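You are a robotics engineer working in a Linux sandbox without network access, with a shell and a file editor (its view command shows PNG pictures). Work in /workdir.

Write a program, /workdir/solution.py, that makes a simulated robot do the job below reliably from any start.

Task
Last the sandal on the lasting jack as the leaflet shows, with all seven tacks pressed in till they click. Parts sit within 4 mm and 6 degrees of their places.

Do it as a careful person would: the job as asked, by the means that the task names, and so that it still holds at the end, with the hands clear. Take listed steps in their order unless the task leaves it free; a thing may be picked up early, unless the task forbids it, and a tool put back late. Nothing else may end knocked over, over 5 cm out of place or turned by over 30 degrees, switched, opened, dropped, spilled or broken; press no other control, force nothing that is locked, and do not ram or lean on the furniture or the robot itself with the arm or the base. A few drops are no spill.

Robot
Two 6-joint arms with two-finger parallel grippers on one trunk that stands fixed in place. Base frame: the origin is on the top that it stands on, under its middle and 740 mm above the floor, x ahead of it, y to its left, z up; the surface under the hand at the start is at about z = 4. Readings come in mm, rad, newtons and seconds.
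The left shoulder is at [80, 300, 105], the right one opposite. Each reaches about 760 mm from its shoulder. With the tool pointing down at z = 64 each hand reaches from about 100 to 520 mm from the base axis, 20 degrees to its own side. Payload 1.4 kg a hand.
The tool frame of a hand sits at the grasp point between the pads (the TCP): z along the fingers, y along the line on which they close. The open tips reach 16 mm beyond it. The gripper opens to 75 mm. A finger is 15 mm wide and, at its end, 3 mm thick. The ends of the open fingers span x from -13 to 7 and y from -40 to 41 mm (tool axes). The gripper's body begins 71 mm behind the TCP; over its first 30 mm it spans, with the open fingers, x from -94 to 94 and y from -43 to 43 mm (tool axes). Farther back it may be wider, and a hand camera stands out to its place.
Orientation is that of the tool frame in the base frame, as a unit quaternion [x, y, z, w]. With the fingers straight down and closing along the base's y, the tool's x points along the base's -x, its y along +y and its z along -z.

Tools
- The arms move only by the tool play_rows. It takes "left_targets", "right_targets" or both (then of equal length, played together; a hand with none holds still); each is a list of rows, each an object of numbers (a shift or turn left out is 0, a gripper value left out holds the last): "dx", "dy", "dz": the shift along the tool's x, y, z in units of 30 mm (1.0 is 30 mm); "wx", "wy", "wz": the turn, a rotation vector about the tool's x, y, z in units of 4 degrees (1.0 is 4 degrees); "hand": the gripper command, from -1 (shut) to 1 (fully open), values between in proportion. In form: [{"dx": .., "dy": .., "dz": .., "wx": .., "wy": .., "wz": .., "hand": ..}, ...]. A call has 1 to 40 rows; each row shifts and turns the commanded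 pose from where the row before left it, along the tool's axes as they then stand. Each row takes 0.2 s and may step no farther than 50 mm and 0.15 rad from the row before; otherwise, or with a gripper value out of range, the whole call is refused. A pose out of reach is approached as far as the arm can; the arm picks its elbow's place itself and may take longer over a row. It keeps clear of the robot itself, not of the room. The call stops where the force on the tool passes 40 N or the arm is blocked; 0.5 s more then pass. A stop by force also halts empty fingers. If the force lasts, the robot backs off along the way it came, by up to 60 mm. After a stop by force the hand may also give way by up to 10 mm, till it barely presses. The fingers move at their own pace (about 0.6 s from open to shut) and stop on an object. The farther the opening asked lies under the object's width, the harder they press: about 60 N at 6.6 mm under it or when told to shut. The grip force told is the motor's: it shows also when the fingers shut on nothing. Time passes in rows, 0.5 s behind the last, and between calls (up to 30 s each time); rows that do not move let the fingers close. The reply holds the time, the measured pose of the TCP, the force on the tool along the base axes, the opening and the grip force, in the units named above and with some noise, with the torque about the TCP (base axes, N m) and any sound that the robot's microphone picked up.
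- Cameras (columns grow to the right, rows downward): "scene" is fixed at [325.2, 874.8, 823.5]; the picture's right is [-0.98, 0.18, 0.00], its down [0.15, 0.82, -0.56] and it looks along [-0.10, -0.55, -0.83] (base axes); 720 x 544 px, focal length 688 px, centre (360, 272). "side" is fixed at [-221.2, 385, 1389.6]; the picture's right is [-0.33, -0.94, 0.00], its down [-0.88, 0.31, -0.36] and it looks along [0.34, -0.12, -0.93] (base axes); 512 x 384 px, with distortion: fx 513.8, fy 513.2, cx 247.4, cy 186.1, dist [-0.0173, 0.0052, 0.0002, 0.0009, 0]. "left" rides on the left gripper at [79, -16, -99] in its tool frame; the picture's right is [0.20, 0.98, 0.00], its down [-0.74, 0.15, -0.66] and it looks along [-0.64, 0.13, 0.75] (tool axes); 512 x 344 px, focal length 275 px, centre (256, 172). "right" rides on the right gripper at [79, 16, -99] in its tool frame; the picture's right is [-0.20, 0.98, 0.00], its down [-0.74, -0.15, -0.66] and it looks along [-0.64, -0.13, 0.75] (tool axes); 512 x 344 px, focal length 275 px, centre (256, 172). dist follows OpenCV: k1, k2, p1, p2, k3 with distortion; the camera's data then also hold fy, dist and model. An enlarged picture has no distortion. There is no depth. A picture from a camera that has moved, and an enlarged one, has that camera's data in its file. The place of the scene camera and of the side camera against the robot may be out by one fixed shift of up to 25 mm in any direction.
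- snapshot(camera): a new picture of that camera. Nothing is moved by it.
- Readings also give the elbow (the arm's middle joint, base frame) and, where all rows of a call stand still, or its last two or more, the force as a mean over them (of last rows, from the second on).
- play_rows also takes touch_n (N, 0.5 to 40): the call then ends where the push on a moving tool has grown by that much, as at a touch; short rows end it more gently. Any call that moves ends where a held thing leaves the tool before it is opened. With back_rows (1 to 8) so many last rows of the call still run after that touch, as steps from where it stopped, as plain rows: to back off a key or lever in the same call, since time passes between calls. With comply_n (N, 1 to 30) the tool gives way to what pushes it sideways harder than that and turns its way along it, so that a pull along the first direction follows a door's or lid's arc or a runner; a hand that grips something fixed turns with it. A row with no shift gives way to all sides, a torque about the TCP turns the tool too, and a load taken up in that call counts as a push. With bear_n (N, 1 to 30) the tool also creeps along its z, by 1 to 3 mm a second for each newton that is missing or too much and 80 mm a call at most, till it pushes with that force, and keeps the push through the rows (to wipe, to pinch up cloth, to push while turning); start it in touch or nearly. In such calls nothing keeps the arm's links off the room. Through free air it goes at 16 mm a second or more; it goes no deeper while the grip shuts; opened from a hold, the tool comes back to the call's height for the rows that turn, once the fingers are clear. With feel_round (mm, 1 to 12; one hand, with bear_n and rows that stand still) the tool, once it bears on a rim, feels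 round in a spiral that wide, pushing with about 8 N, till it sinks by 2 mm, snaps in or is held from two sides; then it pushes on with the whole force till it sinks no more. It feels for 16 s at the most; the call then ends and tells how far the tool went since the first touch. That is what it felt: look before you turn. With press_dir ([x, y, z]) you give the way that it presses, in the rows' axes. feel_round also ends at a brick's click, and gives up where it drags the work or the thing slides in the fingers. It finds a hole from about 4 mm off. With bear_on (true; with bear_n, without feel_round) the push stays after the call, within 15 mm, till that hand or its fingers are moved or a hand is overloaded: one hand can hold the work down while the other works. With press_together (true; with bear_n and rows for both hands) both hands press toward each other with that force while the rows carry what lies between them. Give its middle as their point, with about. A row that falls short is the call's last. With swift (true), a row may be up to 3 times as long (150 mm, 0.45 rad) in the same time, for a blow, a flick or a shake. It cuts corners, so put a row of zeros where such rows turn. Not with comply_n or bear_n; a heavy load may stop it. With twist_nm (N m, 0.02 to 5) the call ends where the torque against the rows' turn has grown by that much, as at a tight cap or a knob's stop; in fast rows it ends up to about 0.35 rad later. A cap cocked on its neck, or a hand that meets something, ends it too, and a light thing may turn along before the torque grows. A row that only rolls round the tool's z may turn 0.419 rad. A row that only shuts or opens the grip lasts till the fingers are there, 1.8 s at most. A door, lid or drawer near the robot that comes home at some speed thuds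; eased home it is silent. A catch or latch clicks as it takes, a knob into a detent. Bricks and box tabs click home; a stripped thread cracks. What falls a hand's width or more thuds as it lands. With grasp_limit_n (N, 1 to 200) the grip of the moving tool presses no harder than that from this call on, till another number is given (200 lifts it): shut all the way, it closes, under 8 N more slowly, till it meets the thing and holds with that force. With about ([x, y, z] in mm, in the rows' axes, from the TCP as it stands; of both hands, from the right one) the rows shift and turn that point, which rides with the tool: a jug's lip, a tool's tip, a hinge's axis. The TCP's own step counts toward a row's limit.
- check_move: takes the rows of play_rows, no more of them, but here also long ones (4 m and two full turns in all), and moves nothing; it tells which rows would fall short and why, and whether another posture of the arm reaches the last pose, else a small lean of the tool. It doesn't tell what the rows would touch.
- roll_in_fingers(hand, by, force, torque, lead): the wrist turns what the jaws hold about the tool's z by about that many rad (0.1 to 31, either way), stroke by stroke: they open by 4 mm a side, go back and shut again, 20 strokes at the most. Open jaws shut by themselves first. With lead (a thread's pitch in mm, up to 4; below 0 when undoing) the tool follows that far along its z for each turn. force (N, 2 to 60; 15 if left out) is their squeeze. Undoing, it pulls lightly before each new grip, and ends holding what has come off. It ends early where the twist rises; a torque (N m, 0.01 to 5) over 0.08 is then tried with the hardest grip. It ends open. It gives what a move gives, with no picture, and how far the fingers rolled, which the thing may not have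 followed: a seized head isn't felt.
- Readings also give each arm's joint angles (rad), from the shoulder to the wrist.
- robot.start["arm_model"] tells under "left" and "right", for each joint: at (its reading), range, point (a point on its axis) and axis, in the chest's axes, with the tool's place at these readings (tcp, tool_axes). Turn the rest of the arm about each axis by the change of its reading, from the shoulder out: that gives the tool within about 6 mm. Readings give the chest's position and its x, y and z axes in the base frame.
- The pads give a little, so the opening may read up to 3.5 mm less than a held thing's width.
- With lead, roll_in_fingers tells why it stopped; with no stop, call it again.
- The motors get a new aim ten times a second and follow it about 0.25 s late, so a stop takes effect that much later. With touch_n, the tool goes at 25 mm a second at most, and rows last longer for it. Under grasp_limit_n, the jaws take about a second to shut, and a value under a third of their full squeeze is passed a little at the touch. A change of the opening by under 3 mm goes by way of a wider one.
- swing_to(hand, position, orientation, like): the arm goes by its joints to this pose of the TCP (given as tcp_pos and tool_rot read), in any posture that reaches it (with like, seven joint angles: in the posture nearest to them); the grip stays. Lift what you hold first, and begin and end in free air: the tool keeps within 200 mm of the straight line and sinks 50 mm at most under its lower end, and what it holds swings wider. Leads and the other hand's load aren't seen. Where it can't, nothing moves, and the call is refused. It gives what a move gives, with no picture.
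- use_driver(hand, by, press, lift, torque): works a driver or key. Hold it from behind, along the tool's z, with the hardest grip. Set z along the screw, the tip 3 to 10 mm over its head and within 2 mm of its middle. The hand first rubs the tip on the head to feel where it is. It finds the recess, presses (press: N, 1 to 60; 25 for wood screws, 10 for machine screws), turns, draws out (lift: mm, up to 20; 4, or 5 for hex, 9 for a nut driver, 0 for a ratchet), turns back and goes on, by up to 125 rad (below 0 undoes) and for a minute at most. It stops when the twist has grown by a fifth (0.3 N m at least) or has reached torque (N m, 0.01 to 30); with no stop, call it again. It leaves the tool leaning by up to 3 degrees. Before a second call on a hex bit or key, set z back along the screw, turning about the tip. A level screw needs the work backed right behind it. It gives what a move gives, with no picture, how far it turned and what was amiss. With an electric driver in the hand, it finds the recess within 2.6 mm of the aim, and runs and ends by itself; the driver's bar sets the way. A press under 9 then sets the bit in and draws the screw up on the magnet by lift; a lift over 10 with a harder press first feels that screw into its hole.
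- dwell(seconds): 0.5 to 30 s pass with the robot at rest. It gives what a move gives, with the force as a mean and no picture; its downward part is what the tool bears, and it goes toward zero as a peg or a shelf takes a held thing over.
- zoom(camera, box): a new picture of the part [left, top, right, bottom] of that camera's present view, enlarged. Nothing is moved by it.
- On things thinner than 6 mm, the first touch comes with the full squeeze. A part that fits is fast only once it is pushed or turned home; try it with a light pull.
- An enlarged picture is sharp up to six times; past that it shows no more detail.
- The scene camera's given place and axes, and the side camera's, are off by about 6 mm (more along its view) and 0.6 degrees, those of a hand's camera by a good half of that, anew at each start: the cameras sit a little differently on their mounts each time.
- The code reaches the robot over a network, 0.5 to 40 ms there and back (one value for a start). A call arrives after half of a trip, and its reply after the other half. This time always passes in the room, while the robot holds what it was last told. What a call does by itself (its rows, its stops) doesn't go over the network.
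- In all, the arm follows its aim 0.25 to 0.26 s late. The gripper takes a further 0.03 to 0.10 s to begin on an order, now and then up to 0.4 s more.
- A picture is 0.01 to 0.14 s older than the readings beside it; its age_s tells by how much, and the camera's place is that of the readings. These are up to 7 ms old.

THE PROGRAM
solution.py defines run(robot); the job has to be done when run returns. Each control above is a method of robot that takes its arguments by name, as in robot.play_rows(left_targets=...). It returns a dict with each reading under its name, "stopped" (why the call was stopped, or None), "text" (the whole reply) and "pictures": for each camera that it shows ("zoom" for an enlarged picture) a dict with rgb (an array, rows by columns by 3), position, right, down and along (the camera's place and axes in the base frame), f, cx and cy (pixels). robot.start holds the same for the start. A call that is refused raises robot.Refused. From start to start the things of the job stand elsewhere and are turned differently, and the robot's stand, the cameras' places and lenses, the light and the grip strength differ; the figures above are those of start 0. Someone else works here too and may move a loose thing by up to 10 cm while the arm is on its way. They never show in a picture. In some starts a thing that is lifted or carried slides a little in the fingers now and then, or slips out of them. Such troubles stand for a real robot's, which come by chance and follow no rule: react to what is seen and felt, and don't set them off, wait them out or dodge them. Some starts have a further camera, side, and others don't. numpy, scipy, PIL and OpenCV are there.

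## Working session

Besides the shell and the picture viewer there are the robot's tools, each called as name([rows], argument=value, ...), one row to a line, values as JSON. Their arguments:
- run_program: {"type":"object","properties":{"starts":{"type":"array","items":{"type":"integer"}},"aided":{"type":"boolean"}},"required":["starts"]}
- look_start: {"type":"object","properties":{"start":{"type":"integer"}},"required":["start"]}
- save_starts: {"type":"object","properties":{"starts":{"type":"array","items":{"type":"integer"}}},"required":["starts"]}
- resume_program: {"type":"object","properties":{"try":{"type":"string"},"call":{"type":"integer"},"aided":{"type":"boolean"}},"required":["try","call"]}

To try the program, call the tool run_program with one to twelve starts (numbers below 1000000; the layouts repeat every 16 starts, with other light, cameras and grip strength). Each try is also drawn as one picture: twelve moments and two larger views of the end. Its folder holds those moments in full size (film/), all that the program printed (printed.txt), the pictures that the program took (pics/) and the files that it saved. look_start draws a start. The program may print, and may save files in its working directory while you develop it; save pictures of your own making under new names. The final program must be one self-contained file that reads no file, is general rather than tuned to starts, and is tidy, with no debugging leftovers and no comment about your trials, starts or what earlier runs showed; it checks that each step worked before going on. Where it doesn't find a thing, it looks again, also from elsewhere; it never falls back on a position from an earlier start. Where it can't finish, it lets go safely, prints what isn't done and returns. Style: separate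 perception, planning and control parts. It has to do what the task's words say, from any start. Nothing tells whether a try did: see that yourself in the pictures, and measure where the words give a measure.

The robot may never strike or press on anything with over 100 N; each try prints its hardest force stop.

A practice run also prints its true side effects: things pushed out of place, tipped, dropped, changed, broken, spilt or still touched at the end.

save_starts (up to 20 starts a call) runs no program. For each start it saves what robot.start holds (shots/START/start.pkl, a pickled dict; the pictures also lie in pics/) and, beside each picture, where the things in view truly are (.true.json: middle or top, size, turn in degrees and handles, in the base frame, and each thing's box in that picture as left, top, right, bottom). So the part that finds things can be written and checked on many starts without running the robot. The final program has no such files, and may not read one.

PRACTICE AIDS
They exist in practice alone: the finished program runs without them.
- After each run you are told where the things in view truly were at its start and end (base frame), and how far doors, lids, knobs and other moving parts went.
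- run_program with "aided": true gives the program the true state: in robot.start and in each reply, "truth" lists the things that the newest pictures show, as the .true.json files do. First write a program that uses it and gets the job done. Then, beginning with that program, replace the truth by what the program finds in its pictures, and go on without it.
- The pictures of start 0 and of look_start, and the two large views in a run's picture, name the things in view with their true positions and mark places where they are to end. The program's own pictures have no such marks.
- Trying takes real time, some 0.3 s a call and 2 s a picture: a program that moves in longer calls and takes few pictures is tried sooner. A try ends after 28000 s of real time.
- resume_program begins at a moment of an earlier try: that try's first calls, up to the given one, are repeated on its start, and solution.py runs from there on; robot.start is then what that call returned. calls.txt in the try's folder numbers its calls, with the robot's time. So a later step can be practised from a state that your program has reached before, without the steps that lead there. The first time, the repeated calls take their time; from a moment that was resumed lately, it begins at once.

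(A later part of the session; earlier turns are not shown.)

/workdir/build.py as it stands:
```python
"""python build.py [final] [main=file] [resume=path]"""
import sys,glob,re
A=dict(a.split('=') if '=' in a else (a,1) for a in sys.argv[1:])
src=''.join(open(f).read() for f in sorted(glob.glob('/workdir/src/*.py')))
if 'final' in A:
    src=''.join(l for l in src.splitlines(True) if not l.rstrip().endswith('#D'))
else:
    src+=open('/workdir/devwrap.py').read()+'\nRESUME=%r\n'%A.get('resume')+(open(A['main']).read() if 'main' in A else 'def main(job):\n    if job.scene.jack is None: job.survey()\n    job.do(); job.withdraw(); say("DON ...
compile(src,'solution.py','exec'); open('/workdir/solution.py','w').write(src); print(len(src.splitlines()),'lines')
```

```bash
cd /workdir && python build.py final && wc solution.py && cp solution.py solution_final_v1.py && grep -n "#D\|open(\|pickle\|truth" solution.py | head; sed -n 1,40p solution.py; tail -75 solution.py
```

```text
3508 lines
  3508  22750 182602 solution.py
"""Lasts a sandal on the lasting jack with two arms, guided by the cameras on the hands.

Perception calibrates the arms on the bench and fits the parts' shapes to edges and colours. Planning chooses hands,
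grasps, routes and viewpoints. Control takes the leaflet's steps in their order, checks each by sight, and repeats or
repairs what has gone wrong.
"""
import collections
import contextlib
import copy
import functools
import itertools
import math
import re

import cv2
import numpy as np
from numpy.linalg import inv
from scipy import ndimage
from scipy.sparse.csgraph import dijkstra
from scipy.spatial import ConvexHull, cKDTree
from scipy.spatial.transform import Rotation

# ======================================================================
# Geometry: poses are 4x4 matrices, lengths are mm
# ======================================================================

X, Y, Z = np.eye(3)
DEG = math.pi / 180


def unit(v):
    v = np.asarray(v, float)
    return v / np.maximum(np.linalg.norm(v, axis=-1, keepdims=True), 1e-12)


def rot(vector):
    return cv2.Rodrigues(np.asarray(vector, float).reshape(3, 1))[0]


def rotvec(matrix):
            raise Trouble("the last is not where it was")
        for thing in [t for t in self.scene.things if t.placed and t is not last and not self.tacked(t)]:
            if not (self.seems_in_place(thing, views) or self.seems_in_place(thing, self.view_closely(thing.middle, thing.part.radius))):
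                thing.placed = False
                self.seek_again(thing)

    def steps_left(self):
        """The leaflet's steps that are not done: a part, and the hole if a tack is to go through it."""
        placed = [thing.part for thing in self.scene.things if thing.placed]
        return [(part, hole) for part in PLACES for hole in [None] * (part not in placed) + HOLES.get(part.name, [])
                if hole not in self.clicked]

    def do_step(self, part, hole):
        needed = TACK if hole else part
        for arm in self.arms:
            if arm.held and arm.held.part is not needed:
                self.set_aside(arm.held)
        standing = hole and self.scene.tack_at(hole)
        if standing and self.pushes[hole] < 3:
            self.push_home(standing, hole)
        elif not (standing or self.scene.loose(needed)) or not self.scene.complete and self.scene.upheavals > self.sought:
            self.find_missing(needed)
        elif not self.cleared:
            self.clear_the_way()
        elif hole:
            self.tries[part, hole] += 1
            self.set_tack(part, hole)
        else:
            self.tries[part, hole] += 1
            mount = self.mount_last if part is LAST else self.mount_piece if part in SLIDING else self.mount_sheet
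            mount(self.scene.thing(part))

    def take_bearings(self, setbacks):
        """After a setback, or if something was heard to fall, puts the hands in order and checks the sandal."""
        if setbacks or any(arm.thudded for arm in self.arms):
            self.recover(afresh=setbacks > 1)
            for arm in self.arms:
                arm.thudded = False
            if any(thing.placed for thing in self.scene.things):
                self.audit()

    def do(self):
        """Works through the steps. After a setback a step is tried again."""
        setbacks = []
        while self.steps_left() and max(len(setbacks), self.tries[self.steps_left()[0]]) < self.MOST_TRIES:
            try:
                self.take_bearings(len(setbacks))
                self.do_step(*self.steps_left()[0])
                if not self.steps_left():
                    self.audit()
                setbacks = []
            except Exception as trouble:
                setbacks += [trouble] * (3 if isinstance(trouble, Unseen) else 1)
        if self.steps_left():
            raise setbacks[-1] if setbacks else Trouble("a part does not come to its place")

    def withdraw(self):
        """Lays down what the hands still hold, and takes them clear."""
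            self.recover(afresh=True)
        for arm in self.arms + self.arms:
            if not arm.parked:
                    self.park(arm)


def run(robot):
    job = Job(robot)
    try:
        job.survey()
        job.do()
    except Exception as trouble:
        left = [f"the tack at {hole} mm" if hole else f"the {part.name}" for part, hole in job.steps_left()]
        print(f"Stopped, as {trouble}. Not in place: {', '.join(left)}.")
    job.withdraw()
```

run_program(starts=[128,129,130,131,132,133,134,135])

```text
start 128: the program ran to its end; ended at 1507 s after 914 calls; force stops 0; side effects: none; picture: runs/057_start128/film.png
truly, at the start (base frame, mm): flat-soled last middle [423.0, 427.0, 56.0], turned -90.0 degrees; punched insole middle [409.0, 143.0, 15.0], turned -91.0 degrees; short shank middle [487.0, 153.0, 1.0], turned 178.0 degrees; pink vamp strap middle [187.0, 234.0, 16.0], turned -170.0 degrees; glitter toe band middle [216.0, 133.0, 16.0], turned 78.0 degrees; gold heel piece middle [266.0, 633.0, 14.0], turned 97.0 degrees; lasting tack middle [245.0, 572.0, 6.0], turned 172.0 degrees; lasting tack middle [361.0, 388.0, 6.0], turned -168.0 degrees; lasting tack middle [136.0, 432.0, 6.0], turned 115.0 degrees; lasting tack middle [161.0, 206.0, 6.0], turned -71.0 degrees; lasting tack middle [59.0, 505.0, 6.0], turned -9.0 degrees; lasting tack middle [508.0, 376.0, 6.0], turned 19.0 degrees; lasting tack middle [198.0, 614.0, 6.0], turned 56.0 degrees; left slotted sole middle [311.0, -265.0, 33.0], turned 0.0 degrees; padded heel pin middle [498.0, -246.0, 33.0], turned 0.0 degrees; pegged heel middle [495.0, -318.0, 26.0], turned 0.0 degrees
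truly, at the end (base frame, mm): flat-soled last middle [278.0, 272.0, 103.0], turned -90.0 degrees; punched insole middle [278.0, 272.0, 137.0], turned -90.0 degrees; short shank middle [278.0, 299.0, 140.0], turned -90.0 degrees; pink vamp strap middle [277.0, 244.0, 114.0], turned -90.0 degrees; glitter toe band middle [277.0, 200.0, 122.0], turned -91.0 degrees; gold heel piece middle [278.0, 363.0, 126.0], turned -90.0 degrees; lasting tack middle [301.0, 200.0, 139.0], turned 56.0 degrees; lasting tack middle [250.0, 245.0, 139.0], turned 38.0 degrees; lasting tack middle [304.0, 245.0, 139.0], turned 77.0 degrees; lasting tack middle [277.0, 174.0, 138.0], turned 29.0 degrees; lasting tack middle [294.0, 351.0, 140.0], turned 55.0 degrees; lasting tack middle [262.0, 351.0, 140.0], turned 50.0 degrees; lasting tack middle [253.0, 200.0, 139.0], turned 101.0 degrees; pegged heel middle [495.0, -542.0, 26.0], turned 0.0 degrees; heel tip middle [495.0, -470.0, 13.0], turned 0.0 degrees; heel tip middle [495.0, -390.0, 13.0], turned 0.0 degrees

start 129: the program ran to its end; ended at 1349 s after 792 calls; force stops 0; side effects: none; picture: runs/057_start129/film.png
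truly, at the start (base frame, mm): flat-soled last middle [373.0, 177.0, 56.0], turned -90.0 degrees; punched insole middle [367.0, -91.0, 15.0], turned -92.0 degrees; short shank middle [256.0, -132.0, 1.0], turned -35.0 degrees; pink vamp strap middle [276.0, -283.0, 20.0], turned -86.0 degrees; glitter toe band middle [283.0, 25.0, 21.0], turned -164.0 degrees; gold heel piece middle [149.0, 357.0, 14.0], turned -177.0 degrees; lasting tack middle [454.0, 202.0, 6.0], turned 164.0 degrees; lasting tack middle [129.0, 75.0, 6.0], turned 5.0 degrees; lasting tack middle [289.0, 177.0, 6.0], turned 165.0 degrees; lasting tack middle [220.0, 314.0, 6.0], turned 106.0 degrees; lasting tack middle [449.0, 153.0, 6.0], turned 43.0 degrees; lasting tack middle [91.0, 81.0, 6.0], turned -156.0 degrees; lasting tack middle [174.0, -73.0, 6.0], turned -165.0 degrees; jewel stud middle [388.0, -344.0, 22.0], turned 0.0 degrees; tall silver strap middle [420.0, -412.0, 34.0], turned 0.0 degrees; low glitter strap middle [474.0, -412.0, 25.0], turned 0.0 degrees
truly, at the end (base frame, mm): flat-soled last middle [228.0, 22.0, 103.0], turned -90.0 degrees; punched insole middle [228.0, 22.0, 137.0], turned -91.0 degrees; short shank middle [228.0, 48.0, 140.0], turned -90.0 degrees; pink vamp strap middle [227.0, -5.0, 114.0], turned -90.0 degrees; glitter toe band middle [228.0, -50.0, 122.0], turned -91.0 degrees; gold heel piece middle [229.0, 113.0, 126.0], turned -91.0 degrees; lasting tack middle [201.0, -5.0, 140.0], turned -1.0 degrees; lasting tack middle [252.0, -50.0, 139.0], turned -172.0 degrees; lasting tack middle [212.0, 101.0, 140.0], turned 3.0 degrees; lasting tack middle [255.0, -5.0, 139.0], turned 46.0 degrees; lasting tack middle [204.0, -50.0, 139.0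], turned -151.0 degrees; lasting tack middle [228.0, -76.0, 137.0], turned 164.0 degrees; lasting tack middle [244.0, 101.0, 140.0], turned 35.0 degrees; tall silver strap middle [420.0, -412.0, 34.0], turned 0.0 degrees; low glitter strap middle [474.0, -412.0, 25.0], turned 0.0 degrees; pegged heel middle [445.0, -568.0, 26.0], turned 0.0 degrees

start 130: the program ran to its end; ended at 1039 s after 700 calls; force stops 0; side effects: none; picture: runs/057_start130/film.png
truly, at the start (base frame, mm): flat-soled last middle [423.0, 127.0, 56.0], turned -90.0 degrees; punched insole middle [413.0, -143.0, 15.0], turned -90.0 degrees; short shank middle [499.0, -163.0, 1.0], turned -156.0 degrees; pink vamp strap middle [367.0, 88.0, 17.0], turned 22.0 degrees; glitter toe band middle [125.0, -108.0, 16.0], turned 66.0 degrees; gold heel piece middle [145.0, 32.0, 14.0], turned -105.0 degrees; lasting tack middle [346.0, -87.0, 6.0], turned 18.0 degrees; lasting tack middle [210.0, -99.0, 6.0], turned 26.0 degrees; lasting tack middle [181.0, 302.0, 6.0], turned -167.0 degrees; lasting tack middle [510.0, 169.0, 6.0], turned -107.0 degrees; lasting tack middle [518.0, -29.0, 6.0], turned 117.0 degrees; lasting tack middle [189.0, 106.0, 6.0], turned 90.0 degrees; lasting tack middle [332.0, 315.0, 6.0], turned -172.0 degrees; jewel stud middle [438.0, -394.0, 22.0], turned 0.0 degrees; bent shank middle [258.0, -372.0, 35.0], turned 0.0 degrees; tall silver strap middle [470.0, -462.0, 34.0], turned 0.0 degrees
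truly, at the end (base frame, mm): flat-soled last middle [278.0, -28.0, 103.0], turned -90.0 degrees; punched insole middle [278.0, -28.0, 137.0], turned -90.0 degrees; short shank middle [278.0, -1.0, 140.0], turned -90.0 degrees; pink vamp strap middle [279.0, -56.0, 114.0], turned -90.0 degrees; glitter toe band middle [278.0, -101.0, 122.0], turned -90.0 degrees; gold heel piece middle [279.0, 63.0, 126.0], turned -90.0 degrees; lasting tack middle [253.0, -100.0, 139.0], turned 175.0 degrees; lasting tack middle [294.0, 51.0, 140.0], turned 75.0 degrees; lasting tack middle [305.0, -55.0, 139.0], turned -13.0 degrees; lasting tack middle [262.0, 51.0, 140.0], turned 90.0 degrees; lasting tack middle [277.0, -126.0, 137.0], turned 76.0 degrees; lasting tack middle [302.0, -100.0, 139.0], turned 27.0 degrees; lasting tack middle [251.0, -55.0, 139.0], turned 14.0 degrees; tall silver strap middle [470.0, -462.0, 34.0], turned 0.0 degrees; padded heel pin middle [498.0, -546.0, 33.0], turned 0.0 degrees; left footbed middle [311.0, -454.0, 33.0], turned 0.0 degrees

start 131: the program ran to its end; ended at 1444 s after 968 calls; force stops 0; side effects: none; picture: runs/057_start131/film.png
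truly, at the start (base frame, mm): flat-soled last middle [511.0, 134.0, 29.0], turned -100.0 degrees; punched insole middle [413.0, -143.0, 15.0], turned -90.0 degrees; short shank middle [439.0, -190.0, 18.0], turned -177.0 degrees; pink vamp strap middle [169.0, -192.0, 12.0], turned 23.0 degrees; glitter toe band middle [341.0, -93.0, 16.0], turned -10.0 degrees; gold heel piece middle [356.0, 270.0, 14.0], turned -70.0 degrees; lasting tack middle [364.0, 32.0, 6.0], turned -87.0 degrees; lasting tack middle [102.0, 148.0, 6.0], turned -72.0 degrees; lasting tack middle [94.0, -86.0, 6.0], turned 79.0 degrees; lasting tack middle [164.0, 216.0, 6.0], turned -109.0 degrees; lasting tack middle [147.0, 112.0, 6.0], turned -97.0 degrees; lasting tack middle [284.0, -82.0, 6.0], turned 96.0 degrees; lasting tack middle [136.0, 15.0, 6.0], turned -73.0 degrees; jewel stud middle [438.0, -394.0, 22.0], turned 0.0 degrees; bent shank middle [258.0, -372.0, 35.0], turned 0.0 degrees; tall silver strap middle [470.0, -462.0, 34.0], turned 0.0 degrees
truly, at the end (base frame, mm): flat-soled last middle [278.0, -28.0, 103.0], turned -90.0 degrees; punched insole middle [277.0, -27.0, 137.0], turned -90.0 degrees; short shank middle [278.0, -2.0, 140.0], turned -91.0 degrees; pink vamp strap middle [278.0, -55.0, 114.0], turned -90.0 degrees; glitter toe band middle [278.0, -100.0, 122.0], turned -90.0 degrees; gold heel piece middle [276.0, 63.0, 126.0], turned -87.0 degrees; lasting tack middle [262.0, 51.0, 140.0], turned 102.0 degrees; lasting tack middle [254.0, -100.0, 139.0], turned 46.0 degrees; lasting tack middle [305.0, -55.0, 139.0], turned 168.0 degrees; lasting tack middle [278.0, -126.0, 137.0], turned -167.0 degrees; lasting tack middle [251.0, -55.0,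 139.0], turned 66.0 degrees; lasting tack middle [302.0, -100.0, 139.0], turned 165.0 degrees; lasting tack middle [294.0, 51.0, 140.0], turned 9.0 degrees; tall silver strap middle [470.0, -462.0, 34.0], turned 0.0 degrees; padded heel pin middle [498.0, -546.0, 33.0], turned 0.0 degrees; left footbed middle [311.0, -454.0, 33.0], turned 0.0 degrees

start 132: the program ran to its end; ended at 1252 s after 803 calls; force stops 0; side effects: none; picture: runs/057_start132/film.png
truly, at the start (base frame, mm): flat-soled last middle [423.0, 227.0, 56.0], turned -90.0 degrees; punched insole middle [413.0, -43.0, 15.0], turned -90.0 degrees; short shank middle [477.0, -169.0, 1.0], turned 68.0 degrees; pink vamp strap middle [376.0, 207.0, 12.0], turned 168.0 degrees; glitter toe band middle [171.0, -52.0, 16.0], turned 126.0 degrees; gold heel piece middle [146.0, 153.0, 14.0], turned -95.0 degrees; lasting tack middle [247.0, 16.0, 6.0], turned 0.0 degrees; lasting tack middle [236.0, 89.0, 16.0], turned 97.0 degrees; lasting tack middle [330.0, 82.0, 6.0], turned 168.0 degrees; lasting tack middle [213.0, 412.0, 6.0], turned -24.0 degrees; lasting tack middle [344.0, 11.0, 6.0], turned -160.0 degrees; lasting tack middle [282.0, -8.0, 6.0], turned -23.0 degrees; lasting tack middle [180.0, 54.0, 6.0], turned 60.0 degrees; jewel stud middle [438.0, -294.0, 22.0], turned 0.0 degrees; tall silver strap middle [470.0, -362.0, 34.0], turned 0.0 degrees; left footbed middle [311.0, -354.0, 33.0], turned 0.0 degrees
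truly, at the end (base frame, mm): flat-soled last middle [278.0, 72.0, 103.0], turned -90.0 degrees; punched insole middle [278.0, 72.0, 137.0], turned -90.0 degrees; short shank middle [277.0, 99.0, 140.0], turned 90.0 degrees; pink vamp strap middle [279.0, 45.0, 114.0], turned -90.0 degrees; glitter toe band middle [277.0, -1.0, 122.0], turned -90.0 degrees; gold heel piece middle [277.0, 163.0, 126.0], turned -90.0 degrees; lasting tack middle [254.0, 0.0, 139.0], turned 53.0 degrees; lasting tack middle [278.0, -26.0, 137.0], turned 16.0 degrees; lasting tack middle [251.0, 45.0, 139.0], turned 7.0 degrees; lasting tack middle [262.0, 151.0, 140.0], turned 87.0 degrees; lasting tack middle [305.0, 45.0, 139.0], turned -29.0 degrees; lasting tack middle [302.0, 0.0, 139.0], turned -173.0 degrees; lasting tack middle [294.0, 151.0, 140.0], turned 18.0 degrees; padded heel pin middle [498.0, -446.0, 33.0], turned 0.0 degrees; pegged heel middle [495.0, -518.0, 26.0], turned 0.0 degrees; left slotted sole middle [311.0, -465.0, 33.0], turned 0.0 degrees

start 133: the program ran to its end; ended at 1688 s after 953 calls; force stops 0; side effects: none; picture: runs/057_start133/film.png
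truly, at the start (base frame, mm): flat-soled last middle [343.0, -10.0, 27.0], turned -147.0 degrees; punched insole middle [420.0, -148.0, 15.0], turned -93.0 degrees; short shank middle [142.0, 38.0, 1.0], turned -40.0 degrees; pink vamp strap middle [90.0, -177.0, 31.0], turned -44.0 degrees; glitter toe band middle [161.0, -131.0, 16.0], turned 170.0 degrees; gold heel piece middle [65.0, 136.0, 14.0], turned 92.0 degrees; lasting tack middle [483.0, 277.0, 6.0], turned 125.0 degrees; lasting tack middle [350.0, 220.0, 6.0], turned 27.0 degrees; lasting tack middle [311.0, 299.0, 6.0], turned -120.0 degrees; lasting tack middle [456.0, 4.0, 6.0], turned -24.0 degrees; lasting tack middle [385.0, 211.0, 6.0], turned -19.0 degrees; lasting tack middle [248.0, -94.0, 6.0], turned 112.0 degrees; lasting tack middle [176.0, 97.0, 6.0], turned 109.0 degrees; jewel stud middle [438.0, -394.0, 22.0], turned 0.0 degrees; bent shank middle [258.0, -372.0, 35.0], turned 0.0 degrees; tall silver strap middle [470.0, -462.0, 34.0], turned 0.0 degrees
truly, at the end (base frame, mm): flat-soled last middle [278.0, -28.0, 103.0], turned -90.0 degrees; punched insole middle [278.0, -28.0, 137.0], turned -90.0 degrees; short shank middle [277.0, -1.0, 140.0], turned -90.0 degrees; pink vamp strap middle [277.0, -56.0, 114.0], turned -91.0 degrees; glitter toe band middle [277.0, -101.0, 122.0], turned -91.0 degrees; gold heel piece middle [279.0, 64.0, 126.0], turned -90.0 degrees; lasting tack middle [251.0, -55.0, 140.0], turned 34.0 degrees; lasting tack middle [294.0, 51.0, 140.0], turned 6.0 degrees; lasting tack middle [305.0, -55.0, 139.0], turned -25.0 degrees; lasting tack middle [301.0, -100.0, 139.0], turned 92.0 degrees; lasting tack middle [277.0, -126.0, 137.0],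 turned 54.0 degrees; lasting tack middle [262.0, 51.0, 140.0], turned 5.0 degrees; lasting tack middle [253.0, -100.0, 139.0], turned 48.0 degrees; tall silver strap middle [470.0, -462.0, 34.0], turned 0.0 degrees; padded heel pin middle [498.0, -546.0, 33.0], turned 0.0 degrees; low glitter strap middle [524.0, -462.0, 25.0], turned 0.0 degrees

start 134: the program ran to its end; ended at 1269 s after 834 calls; force stops 0; side effects: none; picture: runs/057_start134/film.png
truly, at the start (base frame, mm): flat-soled last middle [423.0, 127.0, 56.0], turned -90.0 degrees; punched insole middle [413.0, -143.0, 15.0], turned -90.0 degrees; short shank middle [333.0, -18.0, 1.0], turned -94.0 degrees; pink vamp strap middle [292.0, -116.0, 14.0], turned 157.0 degrees; glitter toe band middle [247.0, -94.0, 16.0], turned -119.0 degrees; gold heel piece middle [126.0, 201.0, 14.0], turned -40.0 degrees; lasting tack middle [491.0, 29.0, 6.0], turned -154.0 degrees; lasting tack middle [175.0, 60.0, 6.0], turned -174.0 degrees; lasting tack middle [86.0, -80.0, 6.0], turned -27.0 degrees; lasting tack middle [348.0, 113.0, 6.0], turned 103.0 degrees; lasting tack middle [265.0, 315.0, 6.0], turned 150.0 degrees; lasting tack middle [464.0, 275.0, 6.0], turned 139.0 degrees; lasting tack middle [117.0, 114.0, 6.0], turned -50.0 degrees; jewel stud middle [438.0, -394.0, 22.0], turned 0.0 degrees; bent shank middle [258.0, -372.0, 35.0], turned 0.0 degrees; tall silver strap middle [470.0, -462.0, 34.0], turned 0.0 degrees
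truly, at the end (base frame, mm): flat-soled last middle [277.0, -28.0, 103.0], turned -91.0 degrees; punched insole middle [277.0, -28.0, 137.0], turned -91.0 degrees; short shank middle [278.0, -1.0, 140.0], turned -91.0 degrees; pink vamp strap middle [277.0, -55.0, 114.0], turned -91.0 degrees; glitter toe band middle [276.0, -100.0, 122.0], turned -92.0 degrees; gold heel piece middle [279.0, 62.0, 126.0], turned -91.0 degrees; lasting tack middle [262.0, 51.0, 140.0], turned 76.0 degrees; lasting tack middle [304.0, -55.0, 139.0], turned 149.0 degrees; lasting tack middle [276.0, -126.0, 137.0], turned -178.0 degrees; lasting tack middle [294.0, 51.0, 141.0], turned -14.0 degrees; lasting tack middle [250.0, -55.0, 139.0], turned 1.0 degrees; lasting tack middle [252.0, -100.0, 139.0], turned 43.0 degrees; lasting tack middle [300.0, -100.0, 139.0], turned 100.0 degrees; tall silver strap middle [470.0, -462.0, 34.0], turned 0.0 degrees; padded heel pin middle [498.0, -546.0, 33.0], turned 0.0 degrees; left footbed middle [311.0, -454.0, 33.0], turned 0.0 degrees

start 135: the program ran to its end; ended at 1393 s after 902 calls; force stops 0; side effects: none; picture: runs/057_start135/film.png
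truly, at the start (base frame, mm): flat-soled last middle [458.0, -125.0, 28.0], turned -108.0 degrees; punched insole middle [402.0, -144.0, 15.0], turned -89.0 degrees; short shank middle [428.0, -124.0, 16.0], turned 180.0 degrees; pink vamp strap middle [351.0, -193.0, 18.0], turned 1.0 degrees; glitter toe band middle [226.0, -153.0, 16.0], turned -159.0 degrees; gold heel piece middle [172.0, 26.0, 14.0], turned 8.0 degrees; lasting tack middle [185.0, -72.0, 6.0], turned -68.0 degrees; lasting tack middle [177.0, -148.0, 6.0], turned 22.0 degrees; lasting tack middle [78.0, 112.0, 6.0], turned 24.0 degrees; lasting tack middle [450.0, 103.0, 6.0], turned 68.0 degrees; lasting tack middle [138.0, 264.0, 6.0], turned -89.0 degrees; lasting tack middle [410.0, 246.0, 6.0], turned -102.0 degrees; lasting tack middle [379.0, 53.0, 6.0], turned 88.0 degrees; jewel stud middle [438.0, -394.0, 22.0], turned 0.0 degrees; bent shank middle [258.0, -372.0, 35.0], turned 0.0 degrees; tall silver strap middle [470.0, -462.0, 34.0], turned 0.0 degrees
truly, at the end (base frame, mm): flat-soled last middle [278.0, -28.0, 103.0], turned -90.0 degrees; punched insole middle [278.0, -28.0, 137.0], turned -91.0 degrees; short shank middle [278.0, 0.0, 140.0], turned -90.0 degrees; pink vamp strap middle [278.0, -54.0, 114.0], turned -90.0 degrees; glitter toe band middle [278.0, -100.0, 122.0], turned -91.0 degrees; gold heel piece middle [278.0, 63.0, 126.0], turned -91.0 degrees; lasting tack middle [305.0, -55.0, 139.0], turned -161.0 degrees; lasting tack middle [254.0, -100.0, 139.0], turned 179.0 degrees; lasting tack middle [251.0, -55.0, 139.0], turned 5.0 degrees; lasting tack middle [262.0, 51.0, 140.0], turned 74.0 degrees; lasting tack middle [278.0, -126.0, 137.0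], turned -58.0 degrees; lasting tack middle [294.0, 51.0, 140.0], turned -30.0 degrees; lasting tack middle [302.0, -100.0, 139.0], turned -1.0 degrees; tall silver strap middle [470.0, -462.0, 34.0], turned 0.0 degrees; padded heel pin middle [498.0, -546.0, 33.0], turned 0.0 degrees; left footbed middle [311.0, -454.0, 33.0], turned 0.0 degrees
```

```bash
cd /workdir && cmp solution.py solution_final_v1.py && echo same; for d in runs/057_*; do echo "$d: $(cat $d/printed.txt | head -5)"; done; ls runs/057_start134; head -c 1200 runs/057_start134/calls.txt; grep -ci click runs/057_*/calls.txt
```

```text
same
runs/057_start128: 
runs/057_start129: 
runs/057_start130: 
runs/057_start131: 
runs/057_start132: 
runs/057_start133: 
runs/057_start134: 
runs/057_start135: 
calls.txt
film
film.png
pics
printed.txt
solution.py
1 1.7 s play_rows
2 3.4 s play_rows
3 5.6 s play_rows
4 7.6 s play_rows
5 7.6 s snapshot
6 10.5 s play_rows
7 10.6 s snapshot
8 12.3 s play_rows
9 12.3 s snapshot
10 14.5 s play_rows
11 14.5 s snapshot
12 16.8 s play_rows
13 16.8 s snapshot
14 22.6 s play_rows
15 22.6 s snapshot
16 24.7 s play_rows
17 24.7 s snapshot
18 26.9 s play_rows
19 26.9 s snapshot
20 33.3 s play_rows
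21 36.9 s play_rows
22 36.9 s snapshot
23 39.3 s play_rows
24 39.3 s snapshot
25 42.3 s play_rows
26 42.3 s snapshot
27 44.3 s play_rows
28 44.3 s snapshot
29 47.1 s play_rows
30 47.1 s snapshot
31 52.5 s play_rows
32 52.5 s snapshot
33 54.9 s play_rows
34 54.9 s snapshot
35 57.1 s play_rows
36 57.1 s snapshot
37 74.2 s play_rows
38 79.4 s play_rows
39 79.4 s snapshot
40 84.6 s play_rows
41 84.7 s check_move
42 90.0 s play_rows
43 90.0 s snapshot
44 117.8 s play_rows
45 122.8 s play_rows
46 122.8 s zoom
47 124.4 s play_rows
48 124.4 s zoom
49 126.0 s play_rows
50 126.7 s play_rows
51 127.4 s play_rows
52 129.3 s play_rows
53 131.7 s play_rows
54 131.7 s zoom
55 134.1 s play_rows
56 136.0 s play_rows
57 136.0 s check_move
58 137.4 s play_rows
59 138.1 s play_rows
60 139.0 s play_rows
61 141.0 s play_rows
62 141.runs/057_start128/calls.txt:0
runs/057_start129/calls.txt:0
runs/057_start130/calls.txt:0
runs/057_start131/calls.txt:0
runs/057_start132/calls.txt:0
runs/057_start133/calls.txt:0
runs/057_start134/calls.txt:0
runs/057_start135/calls.txt:0
```

View /workdir/runs/057_start134/film.png

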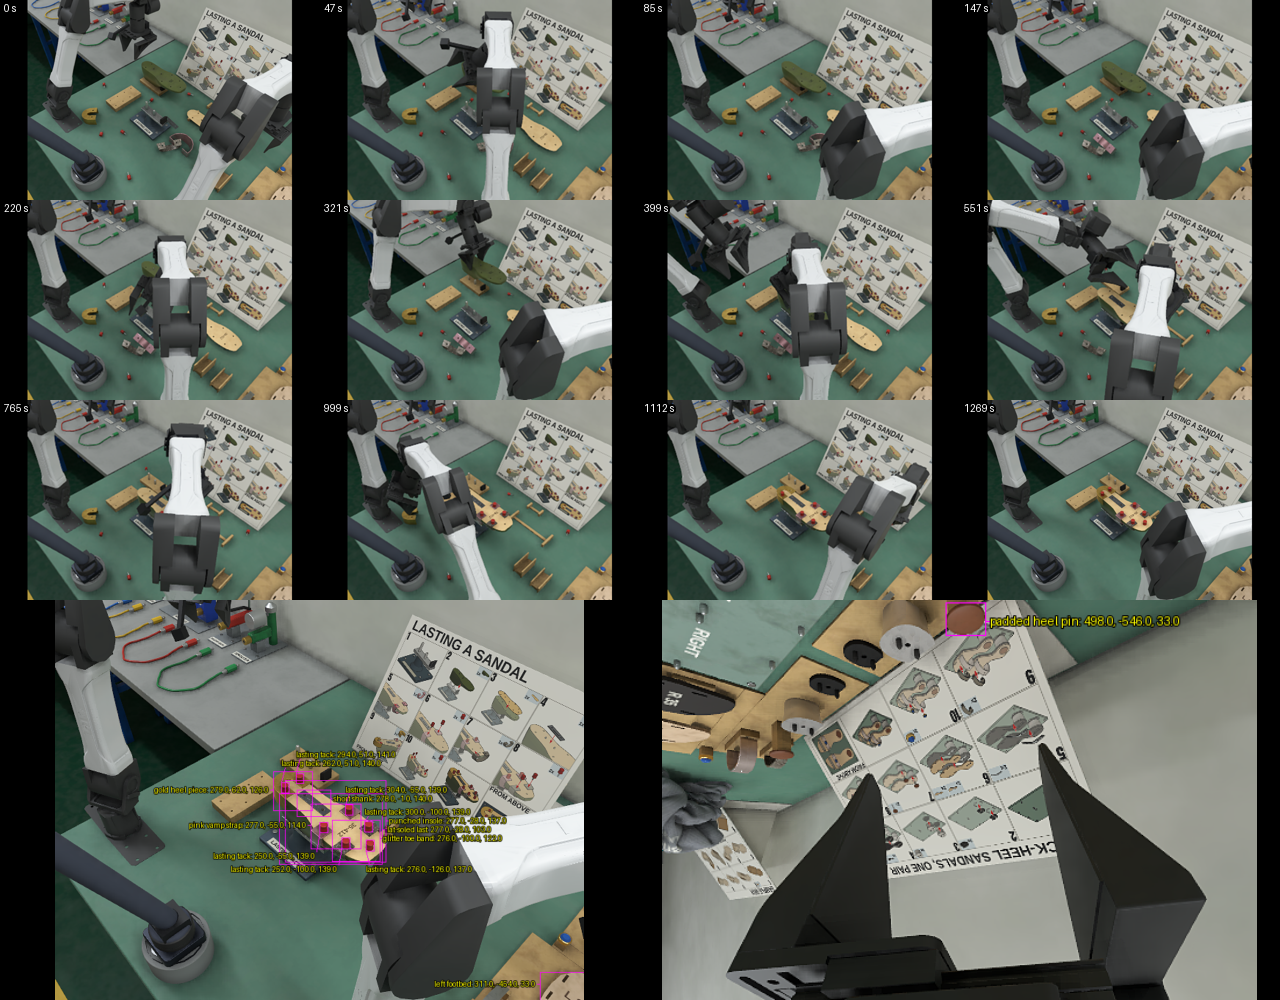

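```bash
cd /workdir && grep -n "click" solution.py; sed -n "$(grep -n 'def set_tack' solution.py | cut -d: -f1),+75p" solution.py
```

```text
2469:            self.snapped |= "snap" in heard or "click" in heard
3243:        self.heard, self.clicked = set(), set()     # the holes at which a tack has been heard to click, and is known to be home
3346:            return any(self.scene.tack_at(hole) is thing for hole in self.clicked)
3347:        return any(thing.part is INSOLE_PART or hole[1] and hole in HOLES.get(thing.part.name, []) for hole in self.clicked)
3354:            self.clicked.add(hole)
3444:                if hole not in self.clicked]
    def set_tack(self, part, hole):
        """Presses a tack into one of the holes that go with a part. A tack that is stuck there is drawn out first."""
        place = tack_place(hole)
        tack = self.scene.tack_at(hole)
        if tack:
            tack.placed, self.pushes[hole] = False, 0
        goal = goal_site(self.scene, tack or self.scene.loose(TACK)[0], place)
        tack = tack or self.choose_tack(goal)
        work = self.fetch(tack, goal)
        mounting = Mounting(self, work, None, [apply(place, -TACK_PIN * Z)], 34)
        mounting.come_near()
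        mounting.press_in(0.6 * self.tab_offset(self.scene.thing(part), hole, mounting) if hole[1] else 0 * Z)
        try:
            seen = mounting.release(shifted(mounting.way[-1], -0.5 * Z), 4)
        finally:
            self.heard |= {hole} if work.arm.snapped else set()
        self.judge_tack(tack, hole, seen)

    def push_home(self, tack, hole):
        """Presses on a tack that stands in its hole with the shut fingertips."""
        tack.placed, last = True, self.scene.thing(LAST)
        work = next(iter(push_site(self.scene, tack).all(self.arms)), None)
        if work is None:
            raise Trouble("no hand can press on the tack")
        arm, on_last = work.arm, inv(last.pose) @ work.way[-1] @ work.grasp.pose
        self.reach(arm, shifted(last.pose @ on_last, -30 * work.direction), 0)
        fit = fit_shape(self.scene.assembly(), last.pose, [arm.look(tack.middle[None], 45)], 6, (4, 4, 2, 0.01, 0.01, 0.02))
        if fit.support < 0.45:
            raise Trouble("the last is not where it was")
        self.scene.move_assembly(fit.pose)
        tool, point = last.pose @ on_last, apply(inv(work.grasp.pose), (TACK_HEAD + 3) * Z)
        arm.move([tool], 8)
        arm.settle(tool, point, 0.8)
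        arm.snapped = False
        for force in (4, 9, 15, 22):
            arm.press([shifted(arm.pose, -5 * Z)], point, -force * Z)
            if arm.snapped:
                break
        arm.back_out()
        self.pushes[hole] += 1
        seen = tack_place(hole)
        if arm.snapped:
            self.heard.add(hole)
        else:
            seen = self.scene.inspect(tack, [inv(last.pose) @ tack.pose, seen], self.view_closely(tack.middle, 20))
        if seen is None:
            tack.placed = False
            self.seek_again(tack)
        else:
            self.judge_tack(tack, hole, seen)

    def clear_the_way(self):
        """Sets aside what lies where the mounted last would keep the hands from it."""
        for thing in self.scene.lying():
            if thing.part is not LAST and thing in self.scene.things and under_the_work(self.scene, thing):
                self.set_aside(thing)
        self.cleared = True

    def seems_in_place(self, thing, views):
        part, last = thing.part, self.scene.thing(LAST)
        place = inv(last.pose) @ thing.pose
        seen = self.scene.inspect(thing, [place], views)
        colour = np.mean([shade(part, thing.pose, view, LAST) for view in views])
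        points = tab_holes(part) if part in SLIDING else place[None, :3, 3] if part is TACK else PIN_TIPS
        thing.pose = last.pose @ place
        return seen is not None and colour > -0.1 and max(misfit(seen, place, points)) < 3.5

    def audit(self):
        """Looks whether all that was put in place is still there; what is not counts as loose or as lost."""
        last, views = self.scene.thing(LAST), self.view_sandal()
        seat = self.scene.jack @ LAST_ON_JACK
        fits = [fit_shape(self.scene.assembly(), T, views, reach, (5, 5, 3, 0.02, 0.02, 0.04), [(JACK, self.scene.jack)])
                for T, reach in ((last.pose, 4), (seat, 5), (seat, 10))]
        whole = max(fits, key=lambda fit: fit.support + self.scene.may_bear(INSOLE_PART, fit.pose))
        self.scene.move_assembly(whole.pose if self.scene.may_bear(INSOLE_PART, whole.pose) else seat)
        bare = fit_shape(LAST.mesh, last.pose, views, 3, (3, 3, 1.5, 0.02, 0.02, 0.05), self.scene.blockers(last))
```

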